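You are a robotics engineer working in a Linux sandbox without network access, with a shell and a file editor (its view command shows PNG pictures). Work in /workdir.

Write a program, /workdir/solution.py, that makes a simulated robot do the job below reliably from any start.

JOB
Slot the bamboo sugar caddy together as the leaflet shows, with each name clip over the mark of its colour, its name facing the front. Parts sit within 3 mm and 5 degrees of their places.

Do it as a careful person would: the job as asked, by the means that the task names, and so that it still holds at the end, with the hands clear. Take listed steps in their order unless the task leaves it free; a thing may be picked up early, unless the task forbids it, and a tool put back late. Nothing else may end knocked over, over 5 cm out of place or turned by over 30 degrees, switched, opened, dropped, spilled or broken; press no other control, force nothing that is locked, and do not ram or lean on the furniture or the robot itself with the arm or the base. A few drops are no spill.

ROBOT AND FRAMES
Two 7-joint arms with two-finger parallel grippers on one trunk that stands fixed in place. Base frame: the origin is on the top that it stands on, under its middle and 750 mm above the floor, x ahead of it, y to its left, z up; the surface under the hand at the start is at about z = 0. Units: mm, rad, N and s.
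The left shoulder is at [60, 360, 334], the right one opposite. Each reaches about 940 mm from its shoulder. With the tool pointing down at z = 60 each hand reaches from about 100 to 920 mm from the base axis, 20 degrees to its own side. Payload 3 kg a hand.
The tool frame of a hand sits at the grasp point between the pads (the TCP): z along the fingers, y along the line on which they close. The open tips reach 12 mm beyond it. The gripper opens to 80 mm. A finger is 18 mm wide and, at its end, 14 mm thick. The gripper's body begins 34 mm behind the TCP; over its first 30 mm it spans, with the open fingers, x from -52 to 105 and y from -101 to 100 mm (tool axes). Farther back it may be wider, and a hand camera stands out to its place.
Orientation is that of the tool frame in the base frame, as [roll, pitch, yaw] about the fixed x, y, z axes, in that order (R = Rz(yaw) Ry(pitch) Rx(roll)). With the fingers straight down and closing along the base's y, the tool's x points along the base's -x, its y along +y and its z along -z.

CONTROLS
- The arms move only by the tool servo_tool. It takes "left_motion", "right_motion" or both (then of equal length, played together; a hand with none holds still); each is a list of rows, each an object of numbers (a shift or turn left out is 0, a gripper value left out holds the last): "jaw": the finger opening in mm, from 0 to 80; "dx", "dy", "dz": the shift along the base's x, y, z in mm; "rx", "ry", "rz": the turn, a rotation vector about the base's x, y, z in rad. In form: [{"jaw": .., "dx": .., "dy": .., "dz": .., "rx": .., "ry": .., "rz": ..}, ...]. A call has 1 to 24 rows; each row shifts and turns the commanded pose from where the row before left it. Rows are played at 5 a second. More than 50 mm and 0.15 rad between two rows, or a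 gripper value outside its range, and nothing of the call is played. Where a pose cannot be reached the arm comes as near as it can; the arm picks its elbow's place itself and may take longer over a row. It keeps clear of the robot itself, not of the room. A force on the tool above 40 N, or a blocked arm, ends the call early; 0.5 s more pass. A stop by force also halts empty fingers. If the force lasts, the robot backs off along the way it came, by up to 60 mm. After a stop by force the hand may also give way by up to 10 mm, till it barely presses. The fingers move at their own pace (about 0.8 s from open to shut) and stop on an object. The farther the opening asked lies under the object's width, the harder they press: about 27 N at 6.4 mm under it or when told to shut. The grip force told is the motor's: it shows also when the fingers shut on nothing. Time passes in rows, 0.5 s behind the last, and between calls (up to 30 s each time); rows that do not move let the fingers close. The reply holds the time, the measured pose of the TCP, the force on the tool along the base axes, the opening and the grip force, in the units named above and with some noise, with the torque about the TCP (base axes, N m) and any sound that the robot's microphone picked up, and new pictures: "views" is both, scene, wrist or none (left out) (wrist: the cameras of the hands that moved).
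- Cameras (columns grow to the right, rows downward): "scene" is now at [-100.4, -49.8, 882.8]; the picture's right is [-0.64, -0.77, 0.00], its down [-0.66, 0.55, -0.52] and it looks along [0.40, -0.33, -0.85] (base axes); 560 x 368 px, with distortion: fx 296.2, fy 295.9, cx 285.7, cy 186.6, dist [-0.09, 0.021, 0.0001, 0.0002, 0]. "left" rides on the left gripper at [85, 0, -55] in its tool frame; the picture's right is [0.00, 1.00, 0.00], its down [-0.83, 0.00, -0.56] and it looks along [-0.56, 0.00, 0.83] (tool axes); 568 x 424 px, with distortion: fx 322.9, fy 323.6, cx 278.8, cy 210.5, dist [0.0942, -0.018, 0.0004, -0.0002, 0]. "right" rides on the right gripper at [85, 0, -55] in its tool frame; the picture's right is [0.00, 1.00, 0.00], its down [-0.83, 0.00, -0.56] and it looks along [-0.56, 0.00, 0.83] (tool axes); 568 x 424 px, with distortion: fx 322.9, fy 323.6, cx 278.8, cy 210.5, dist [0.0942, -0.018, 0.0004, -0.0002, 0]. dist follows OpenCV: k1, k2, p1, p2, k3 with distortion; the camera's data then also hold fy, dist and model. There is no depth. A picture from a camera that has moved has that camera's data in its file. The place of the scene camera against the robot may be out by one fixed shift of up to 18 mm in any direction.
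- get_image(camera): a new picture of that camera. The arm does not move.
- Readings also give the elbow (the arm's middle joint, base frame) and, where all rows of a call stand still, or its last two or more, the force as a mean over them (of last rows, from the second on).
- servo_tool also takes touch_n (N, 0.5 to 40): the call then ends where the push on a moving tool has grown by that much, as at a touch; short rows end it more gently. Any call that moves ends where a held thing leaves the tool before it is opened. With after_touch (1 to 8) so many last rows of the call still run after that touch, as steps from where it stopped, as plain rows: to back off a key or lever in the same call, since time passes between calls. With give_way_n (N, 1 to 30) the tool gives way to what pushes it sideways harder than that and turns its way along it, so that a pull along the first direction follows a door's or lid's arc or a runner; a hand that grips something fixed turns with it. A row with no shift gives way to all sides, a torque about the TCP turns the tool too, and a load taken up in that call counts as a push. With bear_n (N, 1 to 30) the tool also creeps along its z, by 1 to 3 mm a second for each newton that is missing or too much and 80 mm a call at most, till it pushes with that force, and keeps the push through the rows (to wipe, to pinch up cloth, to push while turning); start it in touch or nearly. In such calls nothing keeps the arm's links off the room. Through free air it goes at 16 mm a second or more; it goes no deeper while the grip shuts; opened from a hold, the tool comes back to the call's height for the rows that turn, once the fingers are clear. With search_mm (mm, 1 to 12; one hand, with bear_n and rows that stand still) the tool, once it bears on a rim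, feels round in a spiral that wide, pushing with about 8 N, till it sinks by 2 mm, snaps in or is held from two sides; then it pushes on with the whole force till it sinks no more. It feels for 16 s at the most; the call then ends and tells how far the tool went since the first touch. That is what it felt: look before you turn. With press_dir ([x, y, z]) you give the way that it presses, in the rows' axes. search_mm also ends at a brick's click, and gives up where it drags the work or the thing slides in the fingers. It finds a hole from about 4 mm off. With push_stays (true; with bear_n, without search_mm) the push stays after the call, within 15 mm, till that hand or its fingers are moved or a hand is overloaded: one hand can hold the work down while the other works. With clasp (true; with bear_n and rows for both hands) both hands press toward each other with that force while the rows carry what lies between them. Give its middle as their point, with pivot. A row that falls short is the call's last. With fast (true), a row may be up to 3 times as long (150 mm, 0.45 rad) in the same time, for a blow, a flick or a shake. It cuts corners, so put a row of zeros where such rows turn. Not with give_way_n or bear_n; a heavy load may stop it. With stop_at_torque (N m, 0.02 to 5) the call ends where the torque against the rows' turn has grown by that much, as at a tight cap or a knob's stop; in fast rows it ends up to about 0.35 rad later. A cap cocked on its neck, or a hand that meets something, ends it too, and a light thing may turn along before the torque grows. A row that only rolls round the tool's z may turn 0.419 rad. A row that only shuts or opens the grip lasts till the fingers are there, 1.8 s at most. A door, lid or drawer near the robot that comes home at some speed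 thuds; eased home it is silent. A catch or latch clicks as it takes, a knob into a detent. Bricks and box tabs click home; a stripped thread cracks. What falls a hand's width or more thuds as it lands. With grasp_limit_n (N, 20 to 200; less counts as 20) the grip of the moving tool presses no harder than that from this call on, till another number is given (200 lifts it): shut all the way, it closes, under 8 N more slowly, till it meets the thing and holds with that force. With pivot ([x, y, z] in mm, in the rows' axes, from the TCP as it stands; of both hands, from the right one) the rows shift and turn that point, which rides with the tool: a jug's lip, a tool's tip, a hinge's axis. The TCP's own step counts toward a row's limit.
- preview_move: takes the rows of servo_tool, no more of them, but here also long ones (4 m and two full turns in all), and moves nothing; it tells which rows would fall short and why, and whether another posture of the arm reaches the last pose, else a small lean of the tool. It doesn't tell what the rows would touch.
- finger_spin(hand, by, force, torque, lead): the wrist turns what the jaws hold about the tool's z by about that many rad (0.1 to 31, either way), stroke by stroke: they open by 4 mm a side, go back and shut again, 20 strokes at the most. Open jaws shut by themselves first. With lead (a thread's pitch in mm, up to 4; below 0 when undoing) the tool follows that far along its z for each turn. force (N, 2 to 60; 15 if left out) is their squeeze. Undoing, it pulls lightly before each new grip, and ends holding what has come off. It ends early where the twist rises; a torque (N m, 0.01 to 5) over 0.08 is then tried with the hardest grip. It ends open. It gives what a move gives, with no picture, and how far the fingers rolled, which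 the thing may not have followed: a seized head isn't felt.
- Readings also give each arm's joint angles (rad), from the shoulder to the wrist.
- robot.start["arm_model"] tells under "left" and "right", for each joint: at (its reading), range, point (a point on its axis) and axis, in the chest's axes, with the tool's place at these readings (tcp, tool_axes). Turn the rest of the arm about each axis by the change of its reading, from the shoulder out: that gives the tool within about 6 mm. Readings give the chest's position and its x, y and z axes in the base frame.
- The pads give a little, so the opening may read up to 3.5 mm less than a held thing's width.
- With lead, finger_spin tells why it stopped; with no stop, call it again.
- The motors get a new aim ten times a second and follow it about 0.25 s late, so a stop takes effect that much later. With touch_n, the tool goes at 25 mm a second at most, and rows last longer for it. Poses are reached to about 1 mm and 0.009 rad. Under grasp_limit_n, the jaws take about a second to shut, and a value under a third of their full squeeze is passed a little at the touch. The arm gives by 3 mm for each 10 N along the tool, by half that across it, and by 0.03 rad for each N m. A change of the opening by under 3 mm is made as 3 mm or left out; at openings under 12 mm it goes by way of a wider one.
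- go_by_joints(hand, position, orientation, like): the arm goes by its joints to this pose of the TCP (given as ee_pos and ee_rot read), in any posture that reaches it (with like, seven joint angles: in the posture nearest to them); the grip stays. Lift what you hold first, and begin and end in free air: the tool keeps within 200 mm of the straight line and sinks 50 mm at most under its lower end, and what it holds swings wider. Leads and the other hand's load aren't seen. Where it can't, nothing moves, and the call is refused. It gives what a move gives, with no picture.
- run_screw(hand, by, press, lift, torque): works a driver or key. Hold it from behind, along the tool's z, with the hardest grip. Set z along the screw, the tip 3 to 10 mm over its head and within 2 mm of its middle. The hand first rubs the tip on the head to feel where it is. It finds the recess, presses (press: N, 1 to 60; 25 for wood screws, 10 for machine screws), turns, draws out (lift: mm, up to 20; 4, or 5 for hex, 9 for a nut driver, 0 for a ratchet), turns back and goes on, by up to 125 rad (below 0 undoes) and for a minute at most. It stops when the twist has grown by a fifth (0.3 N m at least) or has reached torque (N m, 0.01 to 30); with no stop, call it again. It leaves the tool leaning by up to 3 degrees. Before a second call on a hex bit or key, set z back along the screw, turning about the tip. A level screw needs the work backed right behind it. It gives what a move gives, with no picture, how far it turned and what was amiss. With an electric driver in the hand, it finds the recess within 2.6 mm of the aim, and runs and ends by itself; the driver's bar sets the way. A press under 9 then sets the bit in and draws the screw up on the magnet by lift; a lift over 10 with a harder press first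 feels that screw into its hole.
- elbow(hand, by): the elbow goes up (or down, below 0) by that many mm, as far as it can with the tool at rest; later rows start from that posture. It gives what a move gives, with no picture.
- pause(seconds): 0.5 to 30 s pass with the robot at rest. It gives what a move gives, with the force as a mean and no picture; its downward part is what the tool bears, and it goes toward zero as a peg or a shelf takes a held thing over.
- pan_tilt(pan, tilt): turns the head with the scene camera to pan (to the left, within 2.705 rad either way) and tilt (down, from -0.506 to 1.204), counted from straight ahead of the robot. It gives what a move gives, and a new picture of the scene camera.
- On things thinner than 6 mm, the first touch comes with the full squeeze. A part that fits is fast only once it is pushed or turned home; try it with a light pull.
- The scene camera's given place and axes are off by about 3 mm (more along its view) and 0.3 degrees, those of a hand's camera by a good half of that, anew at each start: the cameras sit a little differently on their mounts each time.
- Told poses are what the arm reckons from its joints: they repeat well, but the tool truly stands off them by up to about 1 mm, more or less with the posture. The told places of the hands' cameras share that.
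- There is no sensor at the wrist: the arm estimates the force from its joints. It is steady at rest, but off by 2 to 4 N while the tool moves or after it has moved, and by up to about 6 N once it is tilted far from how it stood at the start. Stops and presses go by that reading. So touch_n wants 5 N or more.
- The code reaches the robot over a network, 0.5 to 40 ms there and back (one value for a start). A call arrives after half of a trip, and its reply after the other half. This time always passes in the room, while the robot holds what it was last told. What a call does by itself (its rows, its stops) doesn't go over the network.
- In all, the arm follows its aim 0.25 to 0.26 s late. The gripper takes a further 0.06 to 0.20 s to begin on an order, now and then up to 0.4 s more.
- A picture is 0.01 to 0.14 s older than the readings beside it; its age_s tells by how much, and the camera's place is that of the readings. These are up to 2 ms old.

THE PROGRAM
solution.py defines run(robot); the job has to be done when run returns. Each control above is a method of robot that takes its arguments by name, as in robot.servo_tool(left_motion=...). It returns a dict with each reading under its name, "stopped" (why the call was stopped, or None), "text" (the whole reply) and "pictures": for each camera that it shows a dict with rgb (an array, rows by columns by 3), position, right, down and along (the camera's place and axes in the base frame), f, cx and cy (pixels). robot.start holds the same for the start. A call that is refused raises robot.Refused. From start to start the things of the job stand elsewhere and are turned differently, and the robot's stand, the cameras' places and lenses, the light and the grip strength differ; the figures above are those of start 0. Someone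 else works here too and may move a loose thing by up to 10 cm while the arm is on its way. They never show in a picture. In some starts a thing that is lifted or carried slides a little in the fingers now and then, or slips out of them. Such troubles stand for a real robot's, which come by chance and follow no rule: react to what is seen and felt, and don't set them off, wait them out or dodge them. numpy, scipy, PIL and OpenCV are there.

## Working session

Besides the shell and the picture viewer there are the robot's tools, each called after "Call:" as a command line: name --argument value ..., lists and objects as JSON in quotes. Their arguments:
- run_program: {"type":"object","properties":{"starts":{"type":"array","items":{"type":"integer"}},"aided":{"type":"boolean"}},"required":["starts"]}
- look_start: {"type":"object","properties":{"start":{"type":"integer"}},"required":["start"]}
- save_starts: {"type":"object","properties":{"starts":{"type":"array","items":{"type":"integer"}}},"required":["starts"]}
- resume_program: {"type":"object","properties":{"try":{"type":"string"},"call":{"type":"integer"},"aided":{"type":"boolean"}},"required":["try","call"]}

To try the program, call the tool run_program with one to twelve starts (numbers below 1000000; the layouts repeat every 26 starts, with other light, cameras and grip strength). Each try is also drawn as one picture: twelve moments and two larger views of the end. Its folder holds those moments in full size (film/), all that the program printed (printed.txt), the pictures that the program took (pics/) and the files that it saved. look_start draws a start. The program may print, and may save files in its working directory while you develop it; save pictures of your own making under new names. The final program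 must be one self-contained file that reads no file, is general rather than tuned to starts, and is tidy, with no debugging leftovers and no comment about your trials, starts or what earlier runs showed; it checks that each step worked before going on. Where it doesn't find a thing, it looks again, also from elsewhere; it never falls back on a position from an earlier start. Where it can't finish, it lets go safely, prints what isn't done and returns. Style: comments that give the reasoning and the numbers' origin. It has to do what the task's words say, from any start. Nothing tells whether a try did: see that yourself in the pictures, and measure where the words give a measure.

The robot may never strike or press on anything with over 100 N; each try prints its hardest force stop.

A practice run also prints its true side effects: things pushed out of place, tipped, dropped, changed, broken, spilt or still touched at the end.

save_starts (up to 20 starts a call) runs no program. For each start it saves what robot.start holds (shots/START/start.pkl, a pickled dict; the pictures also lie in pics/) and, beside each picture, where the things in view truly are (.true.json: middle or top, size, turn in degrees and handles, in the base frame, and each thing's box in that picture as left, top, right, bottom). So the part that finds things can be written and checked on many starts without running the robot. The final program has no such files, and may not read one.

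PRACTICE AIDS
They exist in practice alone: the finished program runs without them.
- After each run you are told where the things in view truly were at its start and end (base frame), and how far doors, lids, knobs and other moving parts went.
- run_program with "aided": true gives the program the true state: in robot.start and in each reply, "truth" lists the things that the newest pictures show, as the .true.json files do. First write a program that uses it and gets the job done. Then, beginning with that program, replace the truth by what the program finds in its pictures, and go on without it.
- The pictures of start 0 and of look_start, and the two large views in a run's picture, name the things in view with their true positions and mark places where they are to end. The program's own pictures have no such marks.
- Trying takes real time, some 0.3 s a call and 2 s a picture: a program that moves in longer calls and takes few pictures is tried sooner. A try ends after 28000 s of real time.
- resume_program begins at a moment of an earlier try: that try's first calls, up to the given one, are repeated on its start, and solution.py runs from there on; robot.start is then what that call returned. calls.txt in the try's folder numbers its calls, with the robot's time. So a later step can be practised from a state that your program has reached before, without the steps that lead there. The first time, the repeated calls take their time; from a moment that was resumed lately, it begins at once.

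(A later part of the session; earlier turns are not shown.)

Call:
run_program --starts '[0,1,3,11,16,19]' --aided true

```text
start 0: the program crashed; ended at 216 s after 123 calls; force stops 0; side effects: wall middle is still touched; picture: runs/010_start0/film.png
truly, at the start (base frame, mm): caddy base middle [276.0, -513.0, 84.0], turned 88.0 degrees; stepped fin middle [280.0, -719.0, 71.0], turned 178.0 degrees; low cross wall middle [430.0, -228.0, 38.0], turned 88.0 degrees; middle cross wall middle [280.0, -223.0, 51.0], turned 88.0 degrees; high cross wall middle [200.0, -221.0, 63.0], turned 88.0 degrees; header sign middle [360.0, -226.0, 40.0], turned 88.0 degrees; name clip middle [442.0, -503.0, 39.0], turned 88.0 degrees; name clip middle [437.0, -643.0, 39.0], turned 88.0 degrees; name clip middle [444.0, -433.0, 39.0], turned 88.0 degrees; name clip middle [440.0, -573.0, 39.0], turned 88.0 degrees; clip rail middle [441.0, -538.0, 28.0], turned 88.0 degrees; long grey board middle [306.0, -514.0, 4.0], turned 88.0 degrees; fin holder middle [278.0, -784.0, 17.0], turned 88.0 degrees; wall holder middle [315.0, -224.0, 17.0], turned 88.0 degrees
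truly, at the end (base frame, mm): caddy base middle [276.0, -513.0, 84.0], turned 88.0 degrees; stepped fin middle [275.0, -571.0, 69.0], turned 178.0 degrees; stepped fin middle [277.0, -513.0, 69.0], turned 178.0 degrees; stepped fin middle [278.0, -455.0, 69.0], turned 178.0 degrees; low cross wall middle [430.0, -228.0, 38.0], turned 88.0 degrees; middle cross wall middle [265.0, -514.0, 313.0], turned 0.0 degrees; high cross wall middle [194.0, -514.0, 150.0], turned -92.0 degrees; header sign middle [360.0, -226.0, 40.0], turned 88.0 degrees; name clip middle [442.0, -503.0, 39.0], turned 88.0 degrees; name clip middle [437.0, -643.0, 39.0], turned 88.0 degrees; name clip middle [444.0, -433.0, 39.0], turned 88.0 degrees; name clip middle [440.0, -573.0, 39.0], turned 88.0 degrees; long grey board middle [306.0, -514.0, 4.0], turned 88.0 degrees; clip rail middle [441.0, -538.0, 28.0], turned 88.0 degrees; fin holder middle [278.0, -784.0, 17.0], turned 88.0 degrees; wall holder middle [315.0, -224.0, 17.0], turned 88.0 degrees
Traceback (most recent call last):
  File "solution.py", line 1049, in run
    _run(_R(robot))
    ~~~~^^^^^^^^^^^
  File "solution.py", line 972, in run
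    job.work()
    ~~~~~~~~^^
  File "solution.py", line 956, in work
    self.insert(part, plan)
    ~~~~~~~~~~~^^^^^^^^^^^^
  File "solution.py", line 925, in insert
    self.travel(plan.place)
    ~~~~~~~~~~~^^^^^^^^^^^^
  File "solution.py", line 777, in travel
    for stop in route(self.arm.q, q, np.concatenate(boxes), self.obstacles()[::3], self.rear):
                ~~~~~^^^^^^^^^^^^^^^^^^^^^^^^^^^^^^^^^^^^^^^^^^^^^^^^^^^^^^^^^^^^^^^^^^^^^^^^
  File "solution.py", line 597, in route
    allowed = np.minimum(np.minimum(room(start), room(end)), 0) - 8
                                                 ~~~~^^^^^
  File "solution.py", line 591, in room
    tool = chain(q)[0]
           ~~~~~^^^
  File "solution.py", line 479, in chain
    shape = q.shape[:-1]
            ^^^^^^^
AttributeError: 'NoneType' object has no attribute 'shape'

start 1: the program ran to its end; ended at 295 s after 181 calls; force stops 1, the hardest at 40 N; side effects: clip pink is still touched; wall middle is still touched; picture: runs/010_start1/film.png
truly, at the start (base frame, mm): caddy base middle [325.0, -464.0, 84.0], turned 91.0 degrees; stepped fin middle [343.0, -799.0, 71.0], turned -179.0 degrees; stepped fin middle [341.0, -734.0, 71.0], turned -179.0 degrees; stepped fin middle [340.0, -669.0, 71.0], turned -179.0 degrees; low cross wall middle [463.0, -171.0, 38.0], turned 91.0 degrees; middle cross wall middle [313.0, -174.0, 51.0], turned 91.0 degrees; high cross wall middle [233.0, -176.0, 63.0], turned 91.0 degrees; header sign middle [393.0, -173.0, 40.0], turned 91.0 degrees; name clip middle [489.0, -445.0, 39.0], turned 91.0 degrees; name clip middle [493.0, -585.0, 39.0], turned 91.0 degrees; name clip middle [488.0, -375.0, 39.0], turned 91.0 degrees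; name clip middle [491.0, -515.0, 39.0], turned 91.0 degrees; long grey board middle [355.0, -464.0, 4.0], turned 91.0 degrees; clip rail middle [490.0, -480.0, 28.0], turned 91.0 degrees; wall holder middle [348.0, -174.0, 17.0], turned 91.0 degrees
truly, at the end (base frame, mm): caddy base middle [325.0, -464.0, 84.0], turned 92.0 degrees; stepped fin middle [327.0, -521.0, 69.0], turned -178.0 degrees; stepped fin middle [325.0, -463.0, 69.0], turned -179.0 degrees; stepped fin middle [324.0, -405.0, 69.0], turned -179.0 degrees; low cross wall middle [407.0, -461.0, 49.0], turned 91.0 degrees; middle cross wall middle [325.0, -464.0, 114.0], turned -89.0 degrees; high cross wall middle [243.0, -465.0, 74.0], turned -89.0 degrees; header sign middle [243.0, -466.0, 152.0], turned -89.0 degrees; name clip middle [489.0, -445.0, 39.0], turned 92.0 degrees; name clip middle [406.0, -432.0, 112.0], turned 92.0 degrees; name clip middle [491.0, -515.0, 39.0], turned 92.0 degrees; long grey board middle [355.0, -464.0, 4.0], turned 91.0 degrees; clip rail middle [490.0, -480.0, 28.0], turned 92.0 degrees; wall holder middle [348.0, -174.0, 17.0], turned 91.0 degrees; fin holder middle [341.0, -734.0, 17.0], turned 91.0 degrees
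Not done: it met something above its place
calls 181 t 295.3 cpu 56

start 3: the program ran to its end; ended at 133 s after 79 calls; force stops 0; side effects: none; picture: runs/010_start3/film.png
truly, at the start (base frame, mm): caddy base middle [314.0, -422.0, 84.0], turned 88.0 degrees; stepped fin middle [312.0, -758.0, 71.0], turned 178.0 degrees; stepped fin middle [315.0, -693.0, 71.0], turned 178.0 degrees; stepped fin middle [317.0, -628.0, 71.0], turned 178.0 degrees; low cross wall middle [469.0, -138.0, 38.0], turned 88.0 degrees; middle cross wall middle [319.0, -132.0, 51.0], turned 88.0 degrees; high cross wall middle [239.0, -130.0, 63.0], turned 88.0 degrees; header sign middle [399.0, -135.0, 40.0], turned 88.0 degrees; name clip middle [479.0, -413.0, 39.0], turned 88.0 degrees; name clip middle [474.0, -553.0, 39.0], turned 88.0 degrees; name clip middle [482.0, -343.0, 39.0], turned 88.0 degrees; name clip middle [477.0, -483.0, 39.0], turned 88.0 degrees; clip rail middle [478.0, -448.0, 28.0], turned 88.0 degrees; long grey board middle [344.0, -423.0, 4.0], turned 88.0 degrees; wall holder middle [354.0, -134.0, 17.0], turned 88.0 degrees; fin holder middle [315.0, -693.0, 17.0], turned 88.0 degrees
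truly, at the end (base frame, mm): caddy base middle [314.0, -422.0, 84.0], turned 88.0 degrees; stepped fin middle [312.0, -480.0, 69.0], turned 178.0 degrees; stepped fin middle [314.0, -423.0, 69.0], turned 178.0 degrees; stepped fin middle [316.0, -364.0, 69.0], turned 178.0 degrees; low cross wall middle [469.0, -138.0, 38.0], turned 88.0 degrees; middle cross wall middle [319.0, -132.0, 51.0], turned 88.0 degrees; high cross wall middle [239.0, -130.0, 63.0], turned 88.0 degrees; header sign middle [399.0, -135.0, 40.0], turned 88.0 degrees; name clip middle [479.0, -413.0, 39.0], turned 88.0 degrees; name clip middle [474.0, -553.0, 39.0], turned 88.0 degrees; name clip middle [482.0, -343.0, 39.0], turned 88.0 degrees; name clip middle [477.0, -483.0, 39.0], turned 88.0 degrees; long grey board middle [344.0, -423.0, 4.0], turned 88.0 degrees; clip rail middle [478.0, -448.0, 28.0], turned 88.0 degrees; fin holder middle [315.0, -693.0, 17.0], turned 88.0 degrees; wall holder middle [354.0, -134.0, 17.0], turned 88.0 degrees
Not done: the arm cannot reach it
calls 79 t 132.9 cpu 38

start 11: the program ran to its end; ended at 335 s after 198 calls; force stops 0; side effects: none; picture: runs/010_start11/film.png
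truly, at the start (base frame, mm): caddy base middle [324.0, -417.0, 84.0], turned 3.0 degrees; stepped fin middle [332.0, -728.0, 71.0], turned -180.0 degrees; stepped fin middle [331.0, -663.0, 71.0], turned -180.0 degrees; stepped fin middle [331.0, -598.0, 71.0], turned -180.0 degrees; low cross wall middle [464.0, -102.0, 38.0], turned 90.0 degrees; middle cross wall middle [314.0, -103.0, 51.0], turned 90.0 degrees; high cross wall middle [234.0, -103.0, 63.0], turned 90.0 degrees; header sign middle [394.0, -102.0, 40.0], turned 90.0 degrees; name clip middle [485.0, -377.0, 39.0], turned 90.0 degrees; name clip middle [486.0, -517.0, 39.0], turned 90.0 degrees; name clip middle [485.0, -307.0, 39.0], turned 90.0 degrees; name clip middle [486.0, -447.0, 39.0], turned 90.0 degrees; long grey board middle [350.0, -393.0, 4.0], turned 90.0 degrees; clip rail middle [485.0, -412.0, 28.0], turned 90.0 degrees; fin holder middle [331.0, -663.0, 17.0], turned 90.0 degrees; wall holder middle [349.0, -103.0, 17.0], turned 90.0 degrees
truly, at the end (base frame, mm): caddy base middle [324.0, -417.0, 84.0], turned 3.0 degrees; stepped fin middle [266.0, -420.0, 69.0], turned 93.0 degrees; stepped fin middle [324.0, -417.0, 69.0], turned 93.0 degrees; stepped fin middle [382.0, -413.0, 69.0], turned 93.0 degrees; low cross wall middle [329.0, -499.0, 49.0], turned -177.0 degrees; middle cross wall middle [324.0, -417.0, 62.0], turned 3.0 degrees; high cross wall middle [320.0, -335.0, 74.0], turned 3.0 degrees; header sign middle [320.0, -335.0, 152.0], turned 3.0 degrees; name clip middle [485.0, -377.0, 39.0], turned 90.0 degrees; name clip middle [299.0, -501.0, 65.0], turned 3.0 degrees; name clip middle [485.0, -307.0, 39.0], turned 90.0 degrees; name clip middle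 [409.0, -451.0, 30.0], turned 73.0 degrees; clip rail middle [485.0, -412.0, 28.0], turned 90.0 degrees; long grey board middle [350.0, -393.0, 4.0], turned 90.0 degrees; fin holder middle [331.0, -663.0, 17.0], turned 90.0 degrees; wall holder middle [349.0, -103.0, 17.0], turned 90.0 degrees
Not done: the arm was stopped on its way: stopped (right hand): the held thing left the tool; the commanded pose is now the measured one
calls 198 t 334.9 cpu 60

start 16: the program ran to its end; ended at 280 s after 181 calls; force stops 1, the hardest at 44 N; side effects: clip orange is still touched; wall middle is still touched; picture: runs/010_start16/film.png
truly, at the start (base frame, mm): caddy base middle [392.0, -457.0, 84.0], turned 92.0 degrees; stepped fin middle [411.0, -792.0, 71.0], turned -178.0 degrees; stepped fin middle [410.0, -727.0, 71.0], turned -178.0 degrees; stepped fin middle [408.0, -662.0, 71.0], turned -178.0 degrees; low cross wall middle [528.0, -163.0, 38.0], turned 92.0 degrees; middle cross wall middle [378.0, -168.0, 51.0], turned 92.0 degrees; high cross wall middle [299.0, -170.0, 63.0], turned 92.0 degrees; header sign middle [458.0, -165.0, 40.0], turned 92.0 degrees; name clip middle [556.0, -438.0, 39.0], turned 92.0 degrees; name clip middle [560.0, -578.0, 39.0], turned 92.0 degrees; name clip middle [554.0, -368.0, 39.0], turned 92.0 degrees; name clip middle [558.0, -508.0, 39.0], turned 92.0 degrees; long grey board middle [422.0, -456.0, 4.0], turned 92.0 degrees; fin holder middle [410.0, -727.0, 17.0], turned 92.0 degrees; wall holder middle [413.0, -167.0, 17.0], turned 92.0 degrees; clip rail middle [557.0, -473.0, 28.0], turned 92.0 degrees
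truly, at the end (base frame, mm): caddy base middle [392.0, -458.0, 84.0], turned 91.0 degrees; stepped fin middle [394.0, -516.0, 69.0], turned -178.0 degrees; stepped fin middle [393.0, -458.0, 69.0], turned -178.0 degrees; stepped fin middle [391.0, -400.0, 69.0], turned -178.0 degrees; low cross wall middle [475.0, -456.0, 49.0], turned 92.0 degrees; middle cross wall middle [393.0, -456.0, 116.0], turned 92.0 degrees; high cross wall middle [310.0, -460.0, 74.0], turned -88.0 degrees; header sign middle [310.0, -460.0, 152.0], turned -89.0 degrees; name clip middle [556.0, -438.0, 39.0], turned 92.0 degrees; name clip middle [474.0, -487.0, 111.0], turned 91.0 degrees; name clip middle [554.0, -368.0, 39.0], turned 92.0 degrees; name clip middle [558.0, -507.0, 39.0], turned 92.0 degrees; clip rail middle [557.0, -473.0, 28.0], turned 92.0 degrees; long grey board middle [422.0, -456.0, 4.0], turned 92.0 degrees; fin holder middle [410.0, -727.0, 17.0], turned 92.0 degrees; wall holder middle [413.0, -167.0, 17.0], turned 92.0 degrees
Not done: it met something above its place
calls 181 t 279.6 cpu 52

start 19: the program ran to its end; ended at 48 s after 19 calls; force stops 0; side effects: none; picture: runs/010_start19/film.png
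truly, at the start (base frame, mm): caddy base middle [362.0, -496.0, 84.0], turned -7.0 degrees; stepped fin middle [380.0, -801.0, 71.0], turned 180.0 degrees; stepped fin middle [380.0, -736.0, 71.0], turned 180.0 degrees; stepped fin middle [381.0, -671.0, 71.0], turned 180.0 degrees; low cross wall middle [520.0, -177.0, 38.0], turned 90.0 degrees; middle cross wall middle [370.0, -176.0, 51.0], turned 90.0 degrees; high cross wall middle [290.0, -176.0, 63.0], turned 90.0 degrees; header sign middle [450.0, -177.0, 40.0], turned 90.0 degrees; name clip middle [538.0, -453.0, 39.0], turned 90.0 degrees; name clip middle [537.0, -593.0, 39.0], turned 90.0 degrees; name clip middle [538.0, -383.0, 39.0], turned 90.0 degrees; name clip middle [537.0, -523.0, 39.0], turned 90.0 degrees; long grey board middle [402.0, -466.0, 4.0], turned 90.0 degrees; clip rail middle [537.0, -488.0, 28.0], turned 90.0 degrees; fin holder middle [380.0, -736.0, 17.0], turned 90.0 degrees; wall holder middle [405.0, -176.0, 17.0], turned 90.0 degrees
truly, at the end (base frame, mm): caddy base middle [351.0, -433.0, 84.0], turned -3.0 degrees; stepped fin middle [380.0, -801.0, 71.0], turned 180.0 degrees; stepped fin middle [380.0, -736.0, 71.0], turned 180.0 degrees; stepped fin middle [381.0, -671.0, 71.0], turned 180.0 degrees; low cross wall middle [520.0, -177.0, 38.0], turned 90.0 degrees; middle cross wall middle [370.0, -176.0, 51.0], turned 90.0 degrees; high cross wall middle [290.0, -176.0, 63.0], turned 90.0 degrees; header sign middle [450.0, -177.0, 40.0], turned 90.0 degrees; name clip middle [538.0, -453.0, 39.0], turned 90.0 degrees; name clip middle [536.0, -593.0, 39.0], turned 90.0 degrees; name clip middle [538.0, -383.0, 39.0], turned 90.0 degrees; name clip middle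 [537.0, -523.0, 39.0], turned 90.0 degrees; long grey board middle [402.0, -466.0, 4.0], turned 90.0 degrees; clip rail middle [537.0, -488.0, 28.0], turned 90.0 degrees; fin holder middle [380.0, -736.0, 17.0], turned 90.0 degrees
Not done: 
calls 19 t 47.5 cpu 24
```

```bash
cd /workdir; cat > lg.sh <<'E'
#!/bin/bash
# lg.sh run from to
sed -n "/$2/,/${3:-ZZZ}/p" runs/$1/log.txt | grep -v "step': 30\|step': 7\|step': 15\| {} " | cut -c1-${4:-150} | sed 's/  */ /g; s/\[ /[/g'
E
chmod +x lg.sh; ./lg.sh 010_start0 "plan high" | tail -32; echo; ./lg.sh 010_start1 "plan middle" "plan low" | tail -14; echo; ./lg.sh 010_start16 "plan middle" "plan low"| tail -14; echo; cat runs/010_start19/log.txt | cut -c1-150
```

```text
 fit caddy base [-0.1 0.1 0.3 -0. 0. 0. ] 0.65/0.63 of 917 [276. -514.2 9.1] -1.7 T [-0. 1.2 -0.6] yaw 88.0 tilt 0
 fit high cross wall [-0. -0.1 -0. 0. -0. -0. ] 0.85/0.50 of 46 [194. -512. 171.7] -91.7 T [2. 0.1 -1.7] yaw -92.0 tilt 3
 move [193.5 -540.7 254.6] {'step': 25} err [0.1 -0.2 0.2] [-0. 0. -0.] F [-0.6 0.2 1.2] w 4.6
 STOP stopped in row 12 (right hand): the force on the tool changed by as much as was asked; the commanded pose now lies on the row's line, as far a
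 move [193.5 -540.7 112.6] {'step': 4, 'touch': 10} err [-0. 0.1 102. ] [0. -0.1 0.1] F [-1.2 1.4 3. ] w 4.6
 grip 17.0 16.8 F [-1.2 1.2 2.7]
 view 29 call 101 t 172.2
 fit caddy base [-0. 0.3 -0.1 -0. 0. 0. ] 0.60/0.58 of 1123 [276. -513.9 9. ] -1.7 T [-0. 0.9 -0.5] yaw 88.0 tilt 0
 fit high cross wall [0. 0.4 0.1 -0.5 -0. 0.2] 0.43/0.44 of 114 [194.4 -511.5 25.1] -91.4 T [2.5 -1.4 74.9] yaw -92.0 tilt 20
== plan middle cross wall cost 14.3 fuss 0.6 short 6 [29. 0. 71.] [-0.3 0. -1. ] [-1. 0. 0.3] -90.0 3.3s
 swing [306.9 -577. 384.6] [-2.02, -0.81, 0.83, 2.35, 0.68, 1.91, -0.16] dq 0.02 rear 331
 swing [420.6 -211.9 365. ] [1.77, -0.79, -0.94, 2.34, -0.85, 1.74, -0.06] dq 0.08 rear 275
 swing [280.1 -194. 256. ] [1.77, -1.09, -0.94, 2.79, -0.85, 1.59, -0.06] dq 0.07 rear 288
 view 30 call 107 t 188.1
 fit wall holder [0.3 0.2 -0.2 0. 0. 0. ] 0.86/0.66 of 501 [314.5 -223.8 8.3] -1.6 T [0.5 -0.2 -0.3] yaw 88.0 tilt 0
 move [280.4 -193.8 129.3] {'jaw': 21.0} err [0.5 -0.1 0.4] [0.2 -0. 0.2] F [-0.7 1.5 1.2] w 20.6
 view 31 call 109 t 189.9
 fit wall holder [-0.1 -0.4 0.2 0. 0. 0. ] 0.87/0.78 of 272 [314.4 -224.2 8.6] -1.6 T [0.6 0.2 -0.6] yaw 88.0 tilt 0
 fit middle cross wall [-0. -0. -0.2 0. -0. -0. ] 0.85/0.50 of 82 [279.4 -223.2 13.3] 88.4 T [0.2 -0.6 0.2] yaw 88.0 tilt 0
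 move [280.3 -194.2 84.3] {'step': 5, 'touch': 7} err [0.1 0.4 0.2] [0. -0. 0.3] F [-0.8 0.5 1.1] w 20.6
 grip 0 4.6 F [-1. 0.5 1.1]
 view 32 call 112 t 194.9
 fit middle cross wall [-0. 0.1 -0. -0. -0. -0.1] 0.83/0.00 of 40 [279.3 -223.2 13.3] 88.3 T [0.2 -0.7 0.2] yaw 88.0 tilt 0
 swing [459.9 -365.1 533.5] [-0.09, -0.35, 0.05, 1.9, 0.04, 1.78, -0.03] dq 0.01 rear 211
 swing [275.1 -542.9 256. ] [-1.77, -0.99, 0.91, 2.78, 0.81, 1.52, 0.12] dq 0.02 rear 298
 view 33 call 118 t 207.3
 fit caddy base [0.3 0.4 0.4 -0. 0. -0.1] 0.44/0.31 of 910 [276.3 -513.5 9.4] -1.8 T [-0.3 0.5 -0.9] yaw 88.0 tilt 0
 swing [412.4 -545.3 367.1] [-1.76, -0.67, 0.9, 2.33, 0.79, 1.65, 0.13] dq 0.02 rear 276
 swing [404.1 -552.4 403.5] [-0.66, -0.19, 0.23, 2.06, -0.15, 1.77, -0.45] dq 0.02 rear 233
 swing [303.4 -513.9 337.8] [-0.66, -0.49, 0.23, 2.51, -0.15, 1.62, -0.45] dq 0.05 rear 153
 view 34 call 123 t 216.1
 search caddy base [277.5 -513.7 9. ] -1.6 [273, 65, 61, 41, 38] 3.5s

 fit caddy base [-0.2 0.2 0.2 0. 0. 0.1] 0.67/0.62 of 914 [324.5 -463.8 8.6] 1.4 T [0.5 -0.2 -0.1] yaw 91.0 tilt 0
 fit middle cross wall [-0. 0.3 -0. 0. -0. -0.1] 0.94/0.50 of 45 [324.7 -463.3 184.5] -88.5 T [-0.3 0.2 -0. ] yaw -89.0 tilt 0
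 move [324.9 -493. 187.4] {'step': 25} err [0. -0.2 -0. ] [0.3 0.1 -0.1] F [1.2 -0.5 0. ] w 4.6
 view 34 call 118 t 203.2
 fit caddy base [-0.2 -0.2 -0.4 0. -0. -0.1] 0.69/0.66 of 816 [324.3 -464. 8.2] 1.3 T [0.7 -0. 0.3] yaw 91.0 tilt 0
 fit middle cross wall [-0. -0.4 -0. 0. -0. 0. ] 0.94/0.50 of 45 [323.8 -463.9 116.6] -88.4 T [-0.9 0.1 0.9] yaw -89.0 tilt 0
 move [325. -493.2 179. ] {'step': 25} err [-0. 0.4 0.1] [0.3 0.1 -0.2] F [0.8 1.6 2.1] w 4.6
 STOP stopped in row 6 (right hand): the force on the tool changed by as much as was asked; the commanded pose now lies on the row's line, as far al
 move [325. -493.2 101. ] {'step': 4, 'touch': 10} err [0.4 -1.1 62.3] [0.2 0.3 0. ] F [1.4 0.8 0.3] w 4.6
 grip 17.0 16.5 F [1.9 1.6 0.2]
 view 35 call 123 t 209.6
 fit caddy base [0.8 0.9 0.4 0. 0. 0.2] 0.63/0.63 of 992 [325.1 -463. 8.6] 1.5 T [-0.1 -1. -0.1] yaw 92.0 tilt 0
 fit middle cross wall [-0. 0.1 0. -0.1 -0. -0.2] 0.51/0.44 of 98 [325.2 -463. 24.6] -88.7 T [2. 0.7 54.9] yaw -89.0 tilt 12
== plan low cross wall cost 1.1 fuss 0.0 short 0 [-29. 0. 46.] [0. 0. -1.] [-1. 0. 0.] 90.0 2.5s

 fit caddy base [0.2 -0.2 -0.1 -0. 0. 0. ] 0.71/0.69 of 844 [392.2 -457.5 8.4] 1.6 T [-0.2 0.5 0.1] yaw 92.0 tilt 0
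 fit middle cross wall [-0. 0. -0. -0. -0. 0.1] 0.90/0.00 of 44 [392.3 -457.3 184.8] 91.6 T [-0.8 0.3 -0.3] yaw 91.0 tilt 0
 move [393.2 -486.7 186.6] {'step': 25} err [-0.5 -0.2 0.2] [-0. 0.2 0.1] F [-1. 1.7 -0.4] w 4.8
 view 34 call 117 t 192.1
 fit caddy base [0.1 0.2 0.2 -0. 0. 0. ] 0.69/0.68 of 687 [392.4 -457.3 8.5] 1.6 T [-0.4 0.3 -0. ] yaw 92.0 tilt 0
 fit middle cross wall [-0. -0.2 -0. 0. -0. -0.1] 0.94/0.00 of 44 [392. -457.8 116.5] 91.5 T [-0.3 -0. 0. ] yaw 91.0 tilt 0
 move [393.1 -486.6 178.8] {'step': 25} err [-0.1 -0.5 0.1] [-0. 0.2 0.1] F [-1.5 1.5 1.2] w 4.8
 STOP stopped in row 6 (right hand): the force on the tool changed by as much as was asked; the commanded pose now lies on the row's line, as far al
 move [393.1 -486.6 91.8] {'step': 4, 'touch': 10} err [0.1 1.1 74.7] [-0. 0.3 0.1] F [-0.7 0.8 -0.2] w 4.8
 grip 17.0 16.7 F [-0.2 0.5 -0.5]
 view 35 call 122 t 198.3
 fit caddy base [0.5 -0.8 -0.6 -0. 0. -0.3] 0.63/0.61 of 917 [392.9 -458.1 7.9] 1.3 T [-0.9 0.1 0.6] yaw 91.0 tilt 0
 fit middle cross wall [0. -0. 0. 0. -0. 0.6] 0.48/0.44 of 109 [392.9 -458.1 23.9] 91.9 T [2.1 -0.2 56.6] yaw 92.0 tilt 10
== plan low cross wall cost 1.1 fuss 0.0 short 0 [29. 0. 46.] [0. 0. -1.] [-1. 0. 0.] 90.0 3.0s

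  swing [ 387.5 -190.   337.8] [0.2, -0.21, 0.16, 2.26, 0.22, 1.63, 0.3] dq 0.01 rear 106
 view 1 call 4 t 6.6
  swing [ 387.5 -460.   337.8] [-0.15, -0.27, -0.07, 2.31, -0.13, 1.65, -0.18] dq 0.01 rear 101
 view 2 call 7 t 9.3
  swing [ 387.5 -730.   337.8] [-0.51, 0.1, -0.2, 1.92, -0.34, 1.57, -0.63] dq 0.02 rear 163
 view 3 call 10 t 12.6
   search caddy base [ 361.4 -497.4    9.5] -97.6 [741, 516, 231, 200, 133] 4.9s
   search wall holder [ 403.8 -177.9    8.6] -0.6 [795, 795, 564, 406, 268] 6.3s
   search fin holder [ 378.8 -737.5    8.8] -0.6 [524, 268, 188, 142, 127] 4.8s
   search clip rail [ 537.  -489.4    7.8] -90.6 [245, 243, 76, 67, 66] 3.7s
  swing [ 620.5 -490.2  203.4] [-0.31, 0.29, 0.09, 2.02, -0.06, 0.93, -3.32] dq 0.04 rear 292
 view 4 call 13 t 38.7
   snap clip rail [-4.  3.  0. -0. -0.  0.]
   fit clip rail [ 0.2 -0.2 -0.5 -0.  -0.  -0.1] 0.70/0.68 of 555 [ 539.8 -485.6    7.3] -90.7 T [ 2.5 -2.8  0.7] yaw 90.0 tilt 0
  swing [ 339.1 -664.8  194.2] [-0.83, -0.17, 0.0, 2.67, -0.01, 0.64, -2.26] dq 0.02 rear 114
 view 5 call 16 t 42.6
   snap caddy base [ 5.  -1.   0.  -0.   0.   0.8]
   fit caddy base [ 3.4  0.6 -0.6 -0.  -0.  -0. ] 0.06/0.06 of 573 [ 360.  -505.6    8.9] -96.8 T [-71.1 -17.5  -0.4] yaw -3.0 tilt 0
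  swing [ 388.8 -497.4  337.8] [-0.33, -0.24, 0.03, 2.28, -0.15, 1.64, -0.27] dq 0.01 rear 129
 view 6 call 19 t 47.5
   search caddy base [ 350.2 -433.9    9.4] -93.6 [370, 214, 116, 92, 63] 2.3s
```

```bash
cd /workdir && ls && wc -l src/*.py && cat src/p0_head.py src/p1*.py src/p2*.py src/p3*.py
```

```text
__pycache__
build.py
devhook.py
explib.py
kin.py
lg.sh
mont.py
pics
replay.py
runs
shape_p.pkl
shapefit.py
shapefit2.py
shots
solution.py
src
start0
t1.py
t_plan.py
t_search.py
tab.py
vis.py
    9 src/p0_head.py
   48 src/p1_math.py
   83 src/p2_shape.py
  120 src/p3_view.py
   64 src/p4_kit.py
  140 src/p5_fit.py
  145 src/p6_reach.py
   79 src/p7_arm.py
  286 src/p8_job.py
  974 total
import collections
import itertools
import math

import cv2
import numpy as np
from numpy.linalg import inv, norm
from scipy.spatial.transform import Rotation


# ---------------------------------------------------------------- poses

def rot(axis, angle):
    """Rotation matrix (or a stack of them) about axis 0, 1 or 2."""
    angle = np.asarray(angle, float)
    i, j = (axis + 1) % 3, (axis + 2) % 3
    R = np.zeros(angle.shape + (3, 3))
    R[..., axis, axis] = 1
    R[..., i, i] = R[..., j, j] = np.cos(angle)
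    R[..., j, i] = np.sin(angle)
    R[..., i, j] = -R[..., j, i]
    return R


def pose(at=(0, 0, 0), R=np.eye(3)):
    T = np.eye(4)
    T[:3, :3], T[:3, 3] = R, at
    return T


def flat(x, y, z=0.0, deg=0.0):
    """An upright pose, turned by deg about the vertical."""
    return pose((x, y, z), rot(2, math.radians(deg)))


def nudge(v):
    """The pose of a shift v[:3] and a rotation vector v[3:]."""
    return pose(v[:3], Rotation.from_rotvec(v[3:]).as_matrix())


def apart(A, B):
    """Shift and rotation vector that lead from pose A to pose B, in A's axes."""
    D = inv(A) @ B
    return np.r_[D[:3, 3], Rotation.from_matrix(D[:3, :3]).as_rotvec()]


def apply(T, points):
    return points @ T[:3, :3].T + T[:3, 3]


def heading(T):
    return math.degrees(math.atan2(T[1, 0], T[0, 0]))


def raised(T, dz):
    return flat(0, 0, dz) @ T


# ---------------------------------------------------------------- shapes

class Slab:
    """An outline in the x-z plane (anticlockwise), extruded along y, then put at `at`."""

    CELL = 0.25  # mm per cell of the raster that answers "is this point inside?"

    def __init__(self, outline, thick, at=np.eye(4), holes=()):
        self.outline, self.half, self.at = np.array(outline, float), thick / 2, at
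        self.holes = [np.array(h, float)[::-1] for h in holes]
        self.lo, self.hi = self.outline.min(0), self.outline.max(0)
        raster = np.zeros(((self.hi - self.lo) / self.CELL).astype(int)[::-1] + 2, np.uint8)
        cv2.fillPoly(raster, [np.round((o - self.lo) / self.CELL).astype(np.int32)
                              for o in [self.outline] + self.holes], 1)
        # Shrunk by half a millimetre, so that a slab does not hide its own edges.
        self.raster = cv2.erode(raster, np.ones((5, 5), np.uint8), borderValue=0) > 0

    def edges(self, step):
        """Points along all edges: rows of [point, tangent, normal of either face]."""
        rows = []
        for ring in [self.outline] + self.holes:
            ring = np.insert(ring, 1, 0.0, axis=1)
            ways = np.roll(ring, -1, 0) - ring
            lengths = norm(ways, axis=1)
            ways /= lengths[:, None]
            outs = np.stack([ways[:, 2], 0 * lengths, -ways[:, 0]], 1)
            across = np.array([0.0, 1, 0])
            for i, (p, way, out, length) in enumerate(zip(ring, ways, outs, lengths)):
                if length > 4:  # shorter edges drown in the blur of their neighbours
                    for s in self._spread(length, step):
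                        for side in (-across, across):
                            rows.append([p + s * way + self.half * side, way, out, side])
                if out @ outs[i - 1] < 0.8 and min(length, lengths[i - 1]) > 4:
                    for s in self._spread(2 * self.half, step):
                        rows.append([p + (s - self.half) * across, across, out, outs[i - 1]])
        rows = np.array(rows) @ self.at[:3, :3].T
        rows[:, 0] += self.at[:3, 3]
        return rows

    @staticmethod
    def _spread(length, step):
        n = max(1, int(length / step + 0.37))
        return (np.arange(n) + 0.5) * length / n

    def hides(self, T, eye, points):
        """Which of the points this slab, on a body at T, hides from the eye."""
        back = inv(T @ self.at)
        a = apply(back, points)
        d = apply(back, eye) - a
        d[np.abs(d) < 1e-9] = 1e-9
        t0 = (np.array([self.lo[0], 0.4 - self.half, self.lo[1]]) - a) / d
        t1 = (np.array([self.hi[0], self.half - 0.4, self.hi[1]]) - a) / d
        enter = np.maximum(np.minimum(t0, t1).max(1), 0)
        leave = np.minimum(np.maximum(t0, t1).min(1), 1)
        hit = np.flatnonzero(enter < leave)
        t = enter[hit, None] + (leave - enter)[hit, None] * np.linspace(0.02, 0.98, 9)
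        xz = a[hit, None, ::2] + t[..., None] * d[hit, None, ::2]
        cell = np.round((xz - self.lo) / self.CELL).astype(int)
        hidden = np.zeros(len(points), bool)
        hidden[hit] = self.raster[cell[..., 1], cell[..., 0]].any(1)
        return hidden


class Shape:
    """A rigid body of slabs."""

    def __init__(self, *slabs, step=4.0):
        self.slabs = slabs
        self.edges = np.concatenate([s.edges(step) for s in slabs])
        self.points = self.edges[:, 0]


def box(x0, x1, z0, z1):
    return [(x0, z0), (x1, z0), (x1, z1), (x0, z1)]


def slot(x, mouth, root, half=2.9, bevel=2.5):
    """Outline points of a slot with a bevelled mouth, in anticlockwise order."""
    s = 1 if root > mouth else -1
    return [(x - s * (half + bevel), mouth), (x - s * half, mouth + s * bevel), (x - s * half, root),
            (x + s * half, root), (x + s * half, mouth + s * bevel), (x + s * (half + bevel), mouth)]


# ---------------------------------------------------------------- seeing

CELL = 3.0   # mm per cell of the search grid
WAYS = 12    # edge directions told apart in the search


class View:
    """One picture with its camera; `mount.at` corrects the told place of the camera."""

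    def __init__(self, picture, mount, blinds=()):
        axes = np.array([picture["right"], picture["down"], picture["along"]], float).T
        self.told = pose(picture["position"], Rotation.from_matrix(axes).as_matrix())
        self.mount = mount
        self.f = np.array([picture["f"], picture.get("fy", picture["f"])])
        self.centre = np.array([picture["cx"], picture["cy"]])
        self.dist = np.array(picture.get("dist", np.zeros(5)), float)
        self.rgb = np.asarray(picture["rgb"], np.float32)
        self.size = np.array(self.rgb.shape[1::-1])
        self.blinds = list(blinds)  # (shape, pose) of what stands before the lens
        self.smooth = cv2.GaussianBlur(self.rgb, (0, 0), 0.8)
        self.slope = [cv2.Sobel(self.smooth, cv2.CV_32F, *d, scale=1 / 8) for d in ((1, 0), (0, 1))]
        # Edges are judged against the local brightness, so dark wood counts like pale wood.
        grey = cv2.GaussianBlur(self.rgb.mean(2), (0, 0), 3)
        self.level = grey + 0.25 * grey.mean()

    @property
    def cam(self):
        return self.told @ self.mount.at

    def project(self, points):
        c = apply(inv(self.cam), points)
        xy = np.clip(c[..., :2] / np.maximum(c[..., 2:], 1e-3), -2, 2)
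        x, y = xy[..., 0], xy[..., 1]
        r2 = x * x + y * y
        k1, k2, p1, p2, k3 = self.dist
        near = np.minimum(r2, 2)  # the lens polynomial folds back far outside the picture
        gain = 1 + near * (k1 + near * (k2 + near * k3))
        return np.stack([x * gain + 2 * p1 * x * y + p2 * (r2 + 2 * x * x),
                         y * gain + p1 * (r2 + 2 * y * y) + 2 * p2 * x * y], -1) * self.f + self.centre

    def inside(self, uv, border=4):
        return np.all((uv > border) & (uv < self.size - 1 - border), -1)

    def open_to(self, points, bodies):
        """Which points are in the picture and behind none of the (shape, pose) bodies."""
        free = self.inside(self.project(points))
        for shape, T in list(bodies) + self.blinds:
            for slab in shape.slabs:
                free[free] = ~slab.hides(T, self.cam[:3, 3], points[free])
        return free

    def visible(self, edges, bodies):
        """Which edge points (base frame) can be seen, on an edge that is not seen end on."""
        to_eye = self.cam[:3, 3] - edges[:, 0]
        to_eye /= norm(to_eye, axis=1)[:, None]
        along, face_a, face_b = np.einsum("nkj,nj->kn", edges[:, 1:], to_eye)
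        seen = (np.maximum(face_a, face_b) > 0.03) & (np.abs(along) < 0.96)
        seen[seen] = self.open_to(edges[seen, 0], bodies)
        return seen

    def trace(self, edges):
        """Pixels of edge points, and the unit vectors along and across the edge there."""
        uv = self.project(edges[:, 0])
        along = self.project(edges[:, 0] + edges[:, 1]) - uv
        along /= norm(along, axis=1, keepdims=True) + 1e-9
        return uv, along, along[:, ::-1] * (1, -1)

    def sway(self, edges, T):
        """Pixels by which edge points move across their edges, per mm and rad of the frame T."""
        uv, _, across = self.trace(edges)
        moved = self.project(edges[:, :1] + 0.1 * T[:3, :3].T) - uv[:, None]
        per_mm = np.einsum("nij,nj->ni", moved, across) / 0.1
        return np.c_[per_mm, np.cross(apply(inv(T), edges[:, 0]), per_mm)]

    @staticmethod
    def sample(image, uv):
        uv = uv.astype(np.float32)
        return cv2.remap(image, uv[..., 0], uv[..., 1], cv2.INTER_LINEAR, borderMode=cv2.BORDER_REPLICATE)

    def crossings(self, edges, reach):
        """Every half pixel across each edge point: how much of an edge lies there, and just where."""
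        uv, along, across = self.trace(edges)
        offsets = np.arange(-reach - 0.5, reach + 0.6, 0.5)
        line = uv[:, None] + offsets[:, None] * across[:, None]
        gx, gy = (sum(self.sample(s, line + k * along[:, None]) for k in (-1.5, 0, 1.5)) / 3 for s in self.slope)
        normal = norm(gx * across[:, None, :1] + gy * across[:, None, 1:], axis=2)
        astray = norm(gx * along[:, None, :1] + gy * along[:, None, 1:], axis=2)
        left, mid, right = normal[:, :-2], normal[:, 1:-1], normal[:, 2:]
        contrast = np.maximum(mid - 1.5 * astray[:, 1:-1], 0) / self.sample(self.level, uv[:, None])
        # Weight: a half at a slope of 4 % of the brightness per pixel, well above the grain.
        weight = ((mid >= left) & (mid > right)) * contrast ** 2 / (contrast ** 2 + 0.04 ** 2)
        peak = np.clip(0.25 * (left - right) / np.minimum(left - 2 * mid + right, -1e-6), -0.25, 0.25)
        return weight, offsets[1:-1] + peak

    def misses(self, edges, reach):
        """How many pixels each edge point lies off the nearest good edge, and that edge's weight."""
        weight, offset = self.crossings(edges, reach)
        best = np.arange(len(edges)), np.argmax(weight * np.exp(-0.5 * (offset / (0.6 * reach)) ** 2), 1)
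        return offset[best], weight[best]

    def echoes(self, xs, ys, z):
        """For each direction, a map (0 to 100) of the picture's edges as if they lay at height z."""
        uv = self.project(np.stack(np.broadcast_arrays(xs[:, None], ys, z), -1))
        plan = self.sample(self.smooth, uv) / self.sample(self.level, uv)[..., None]
        gx, gy = np.gradient(plan, axis=(0, 1))
        maps = []
        for angle in np.arange(WAYS) * math.pi / WAYS:
            c, s = math.cos(angle), math.sin(angle)
            contrast = np.maximum(norm(gy * c - gx * s, axis=2) - 2 * norm(gx * c + gy * s, axis=2), 0)
            echo = 100 * self.inside(uv) * contrast ** 2 / (contrast ** 2 + 0.06 ** 2)
            maps.append(cv2.dilate(echo.astype(np.uint8), np.ones((2, 2), np.uint8)))
        return np.array(maps)


def placed(edges, T):
    out = edges @ T[:3, :3].T
    out[:, 0] += T[:3, 3]
    return out
```

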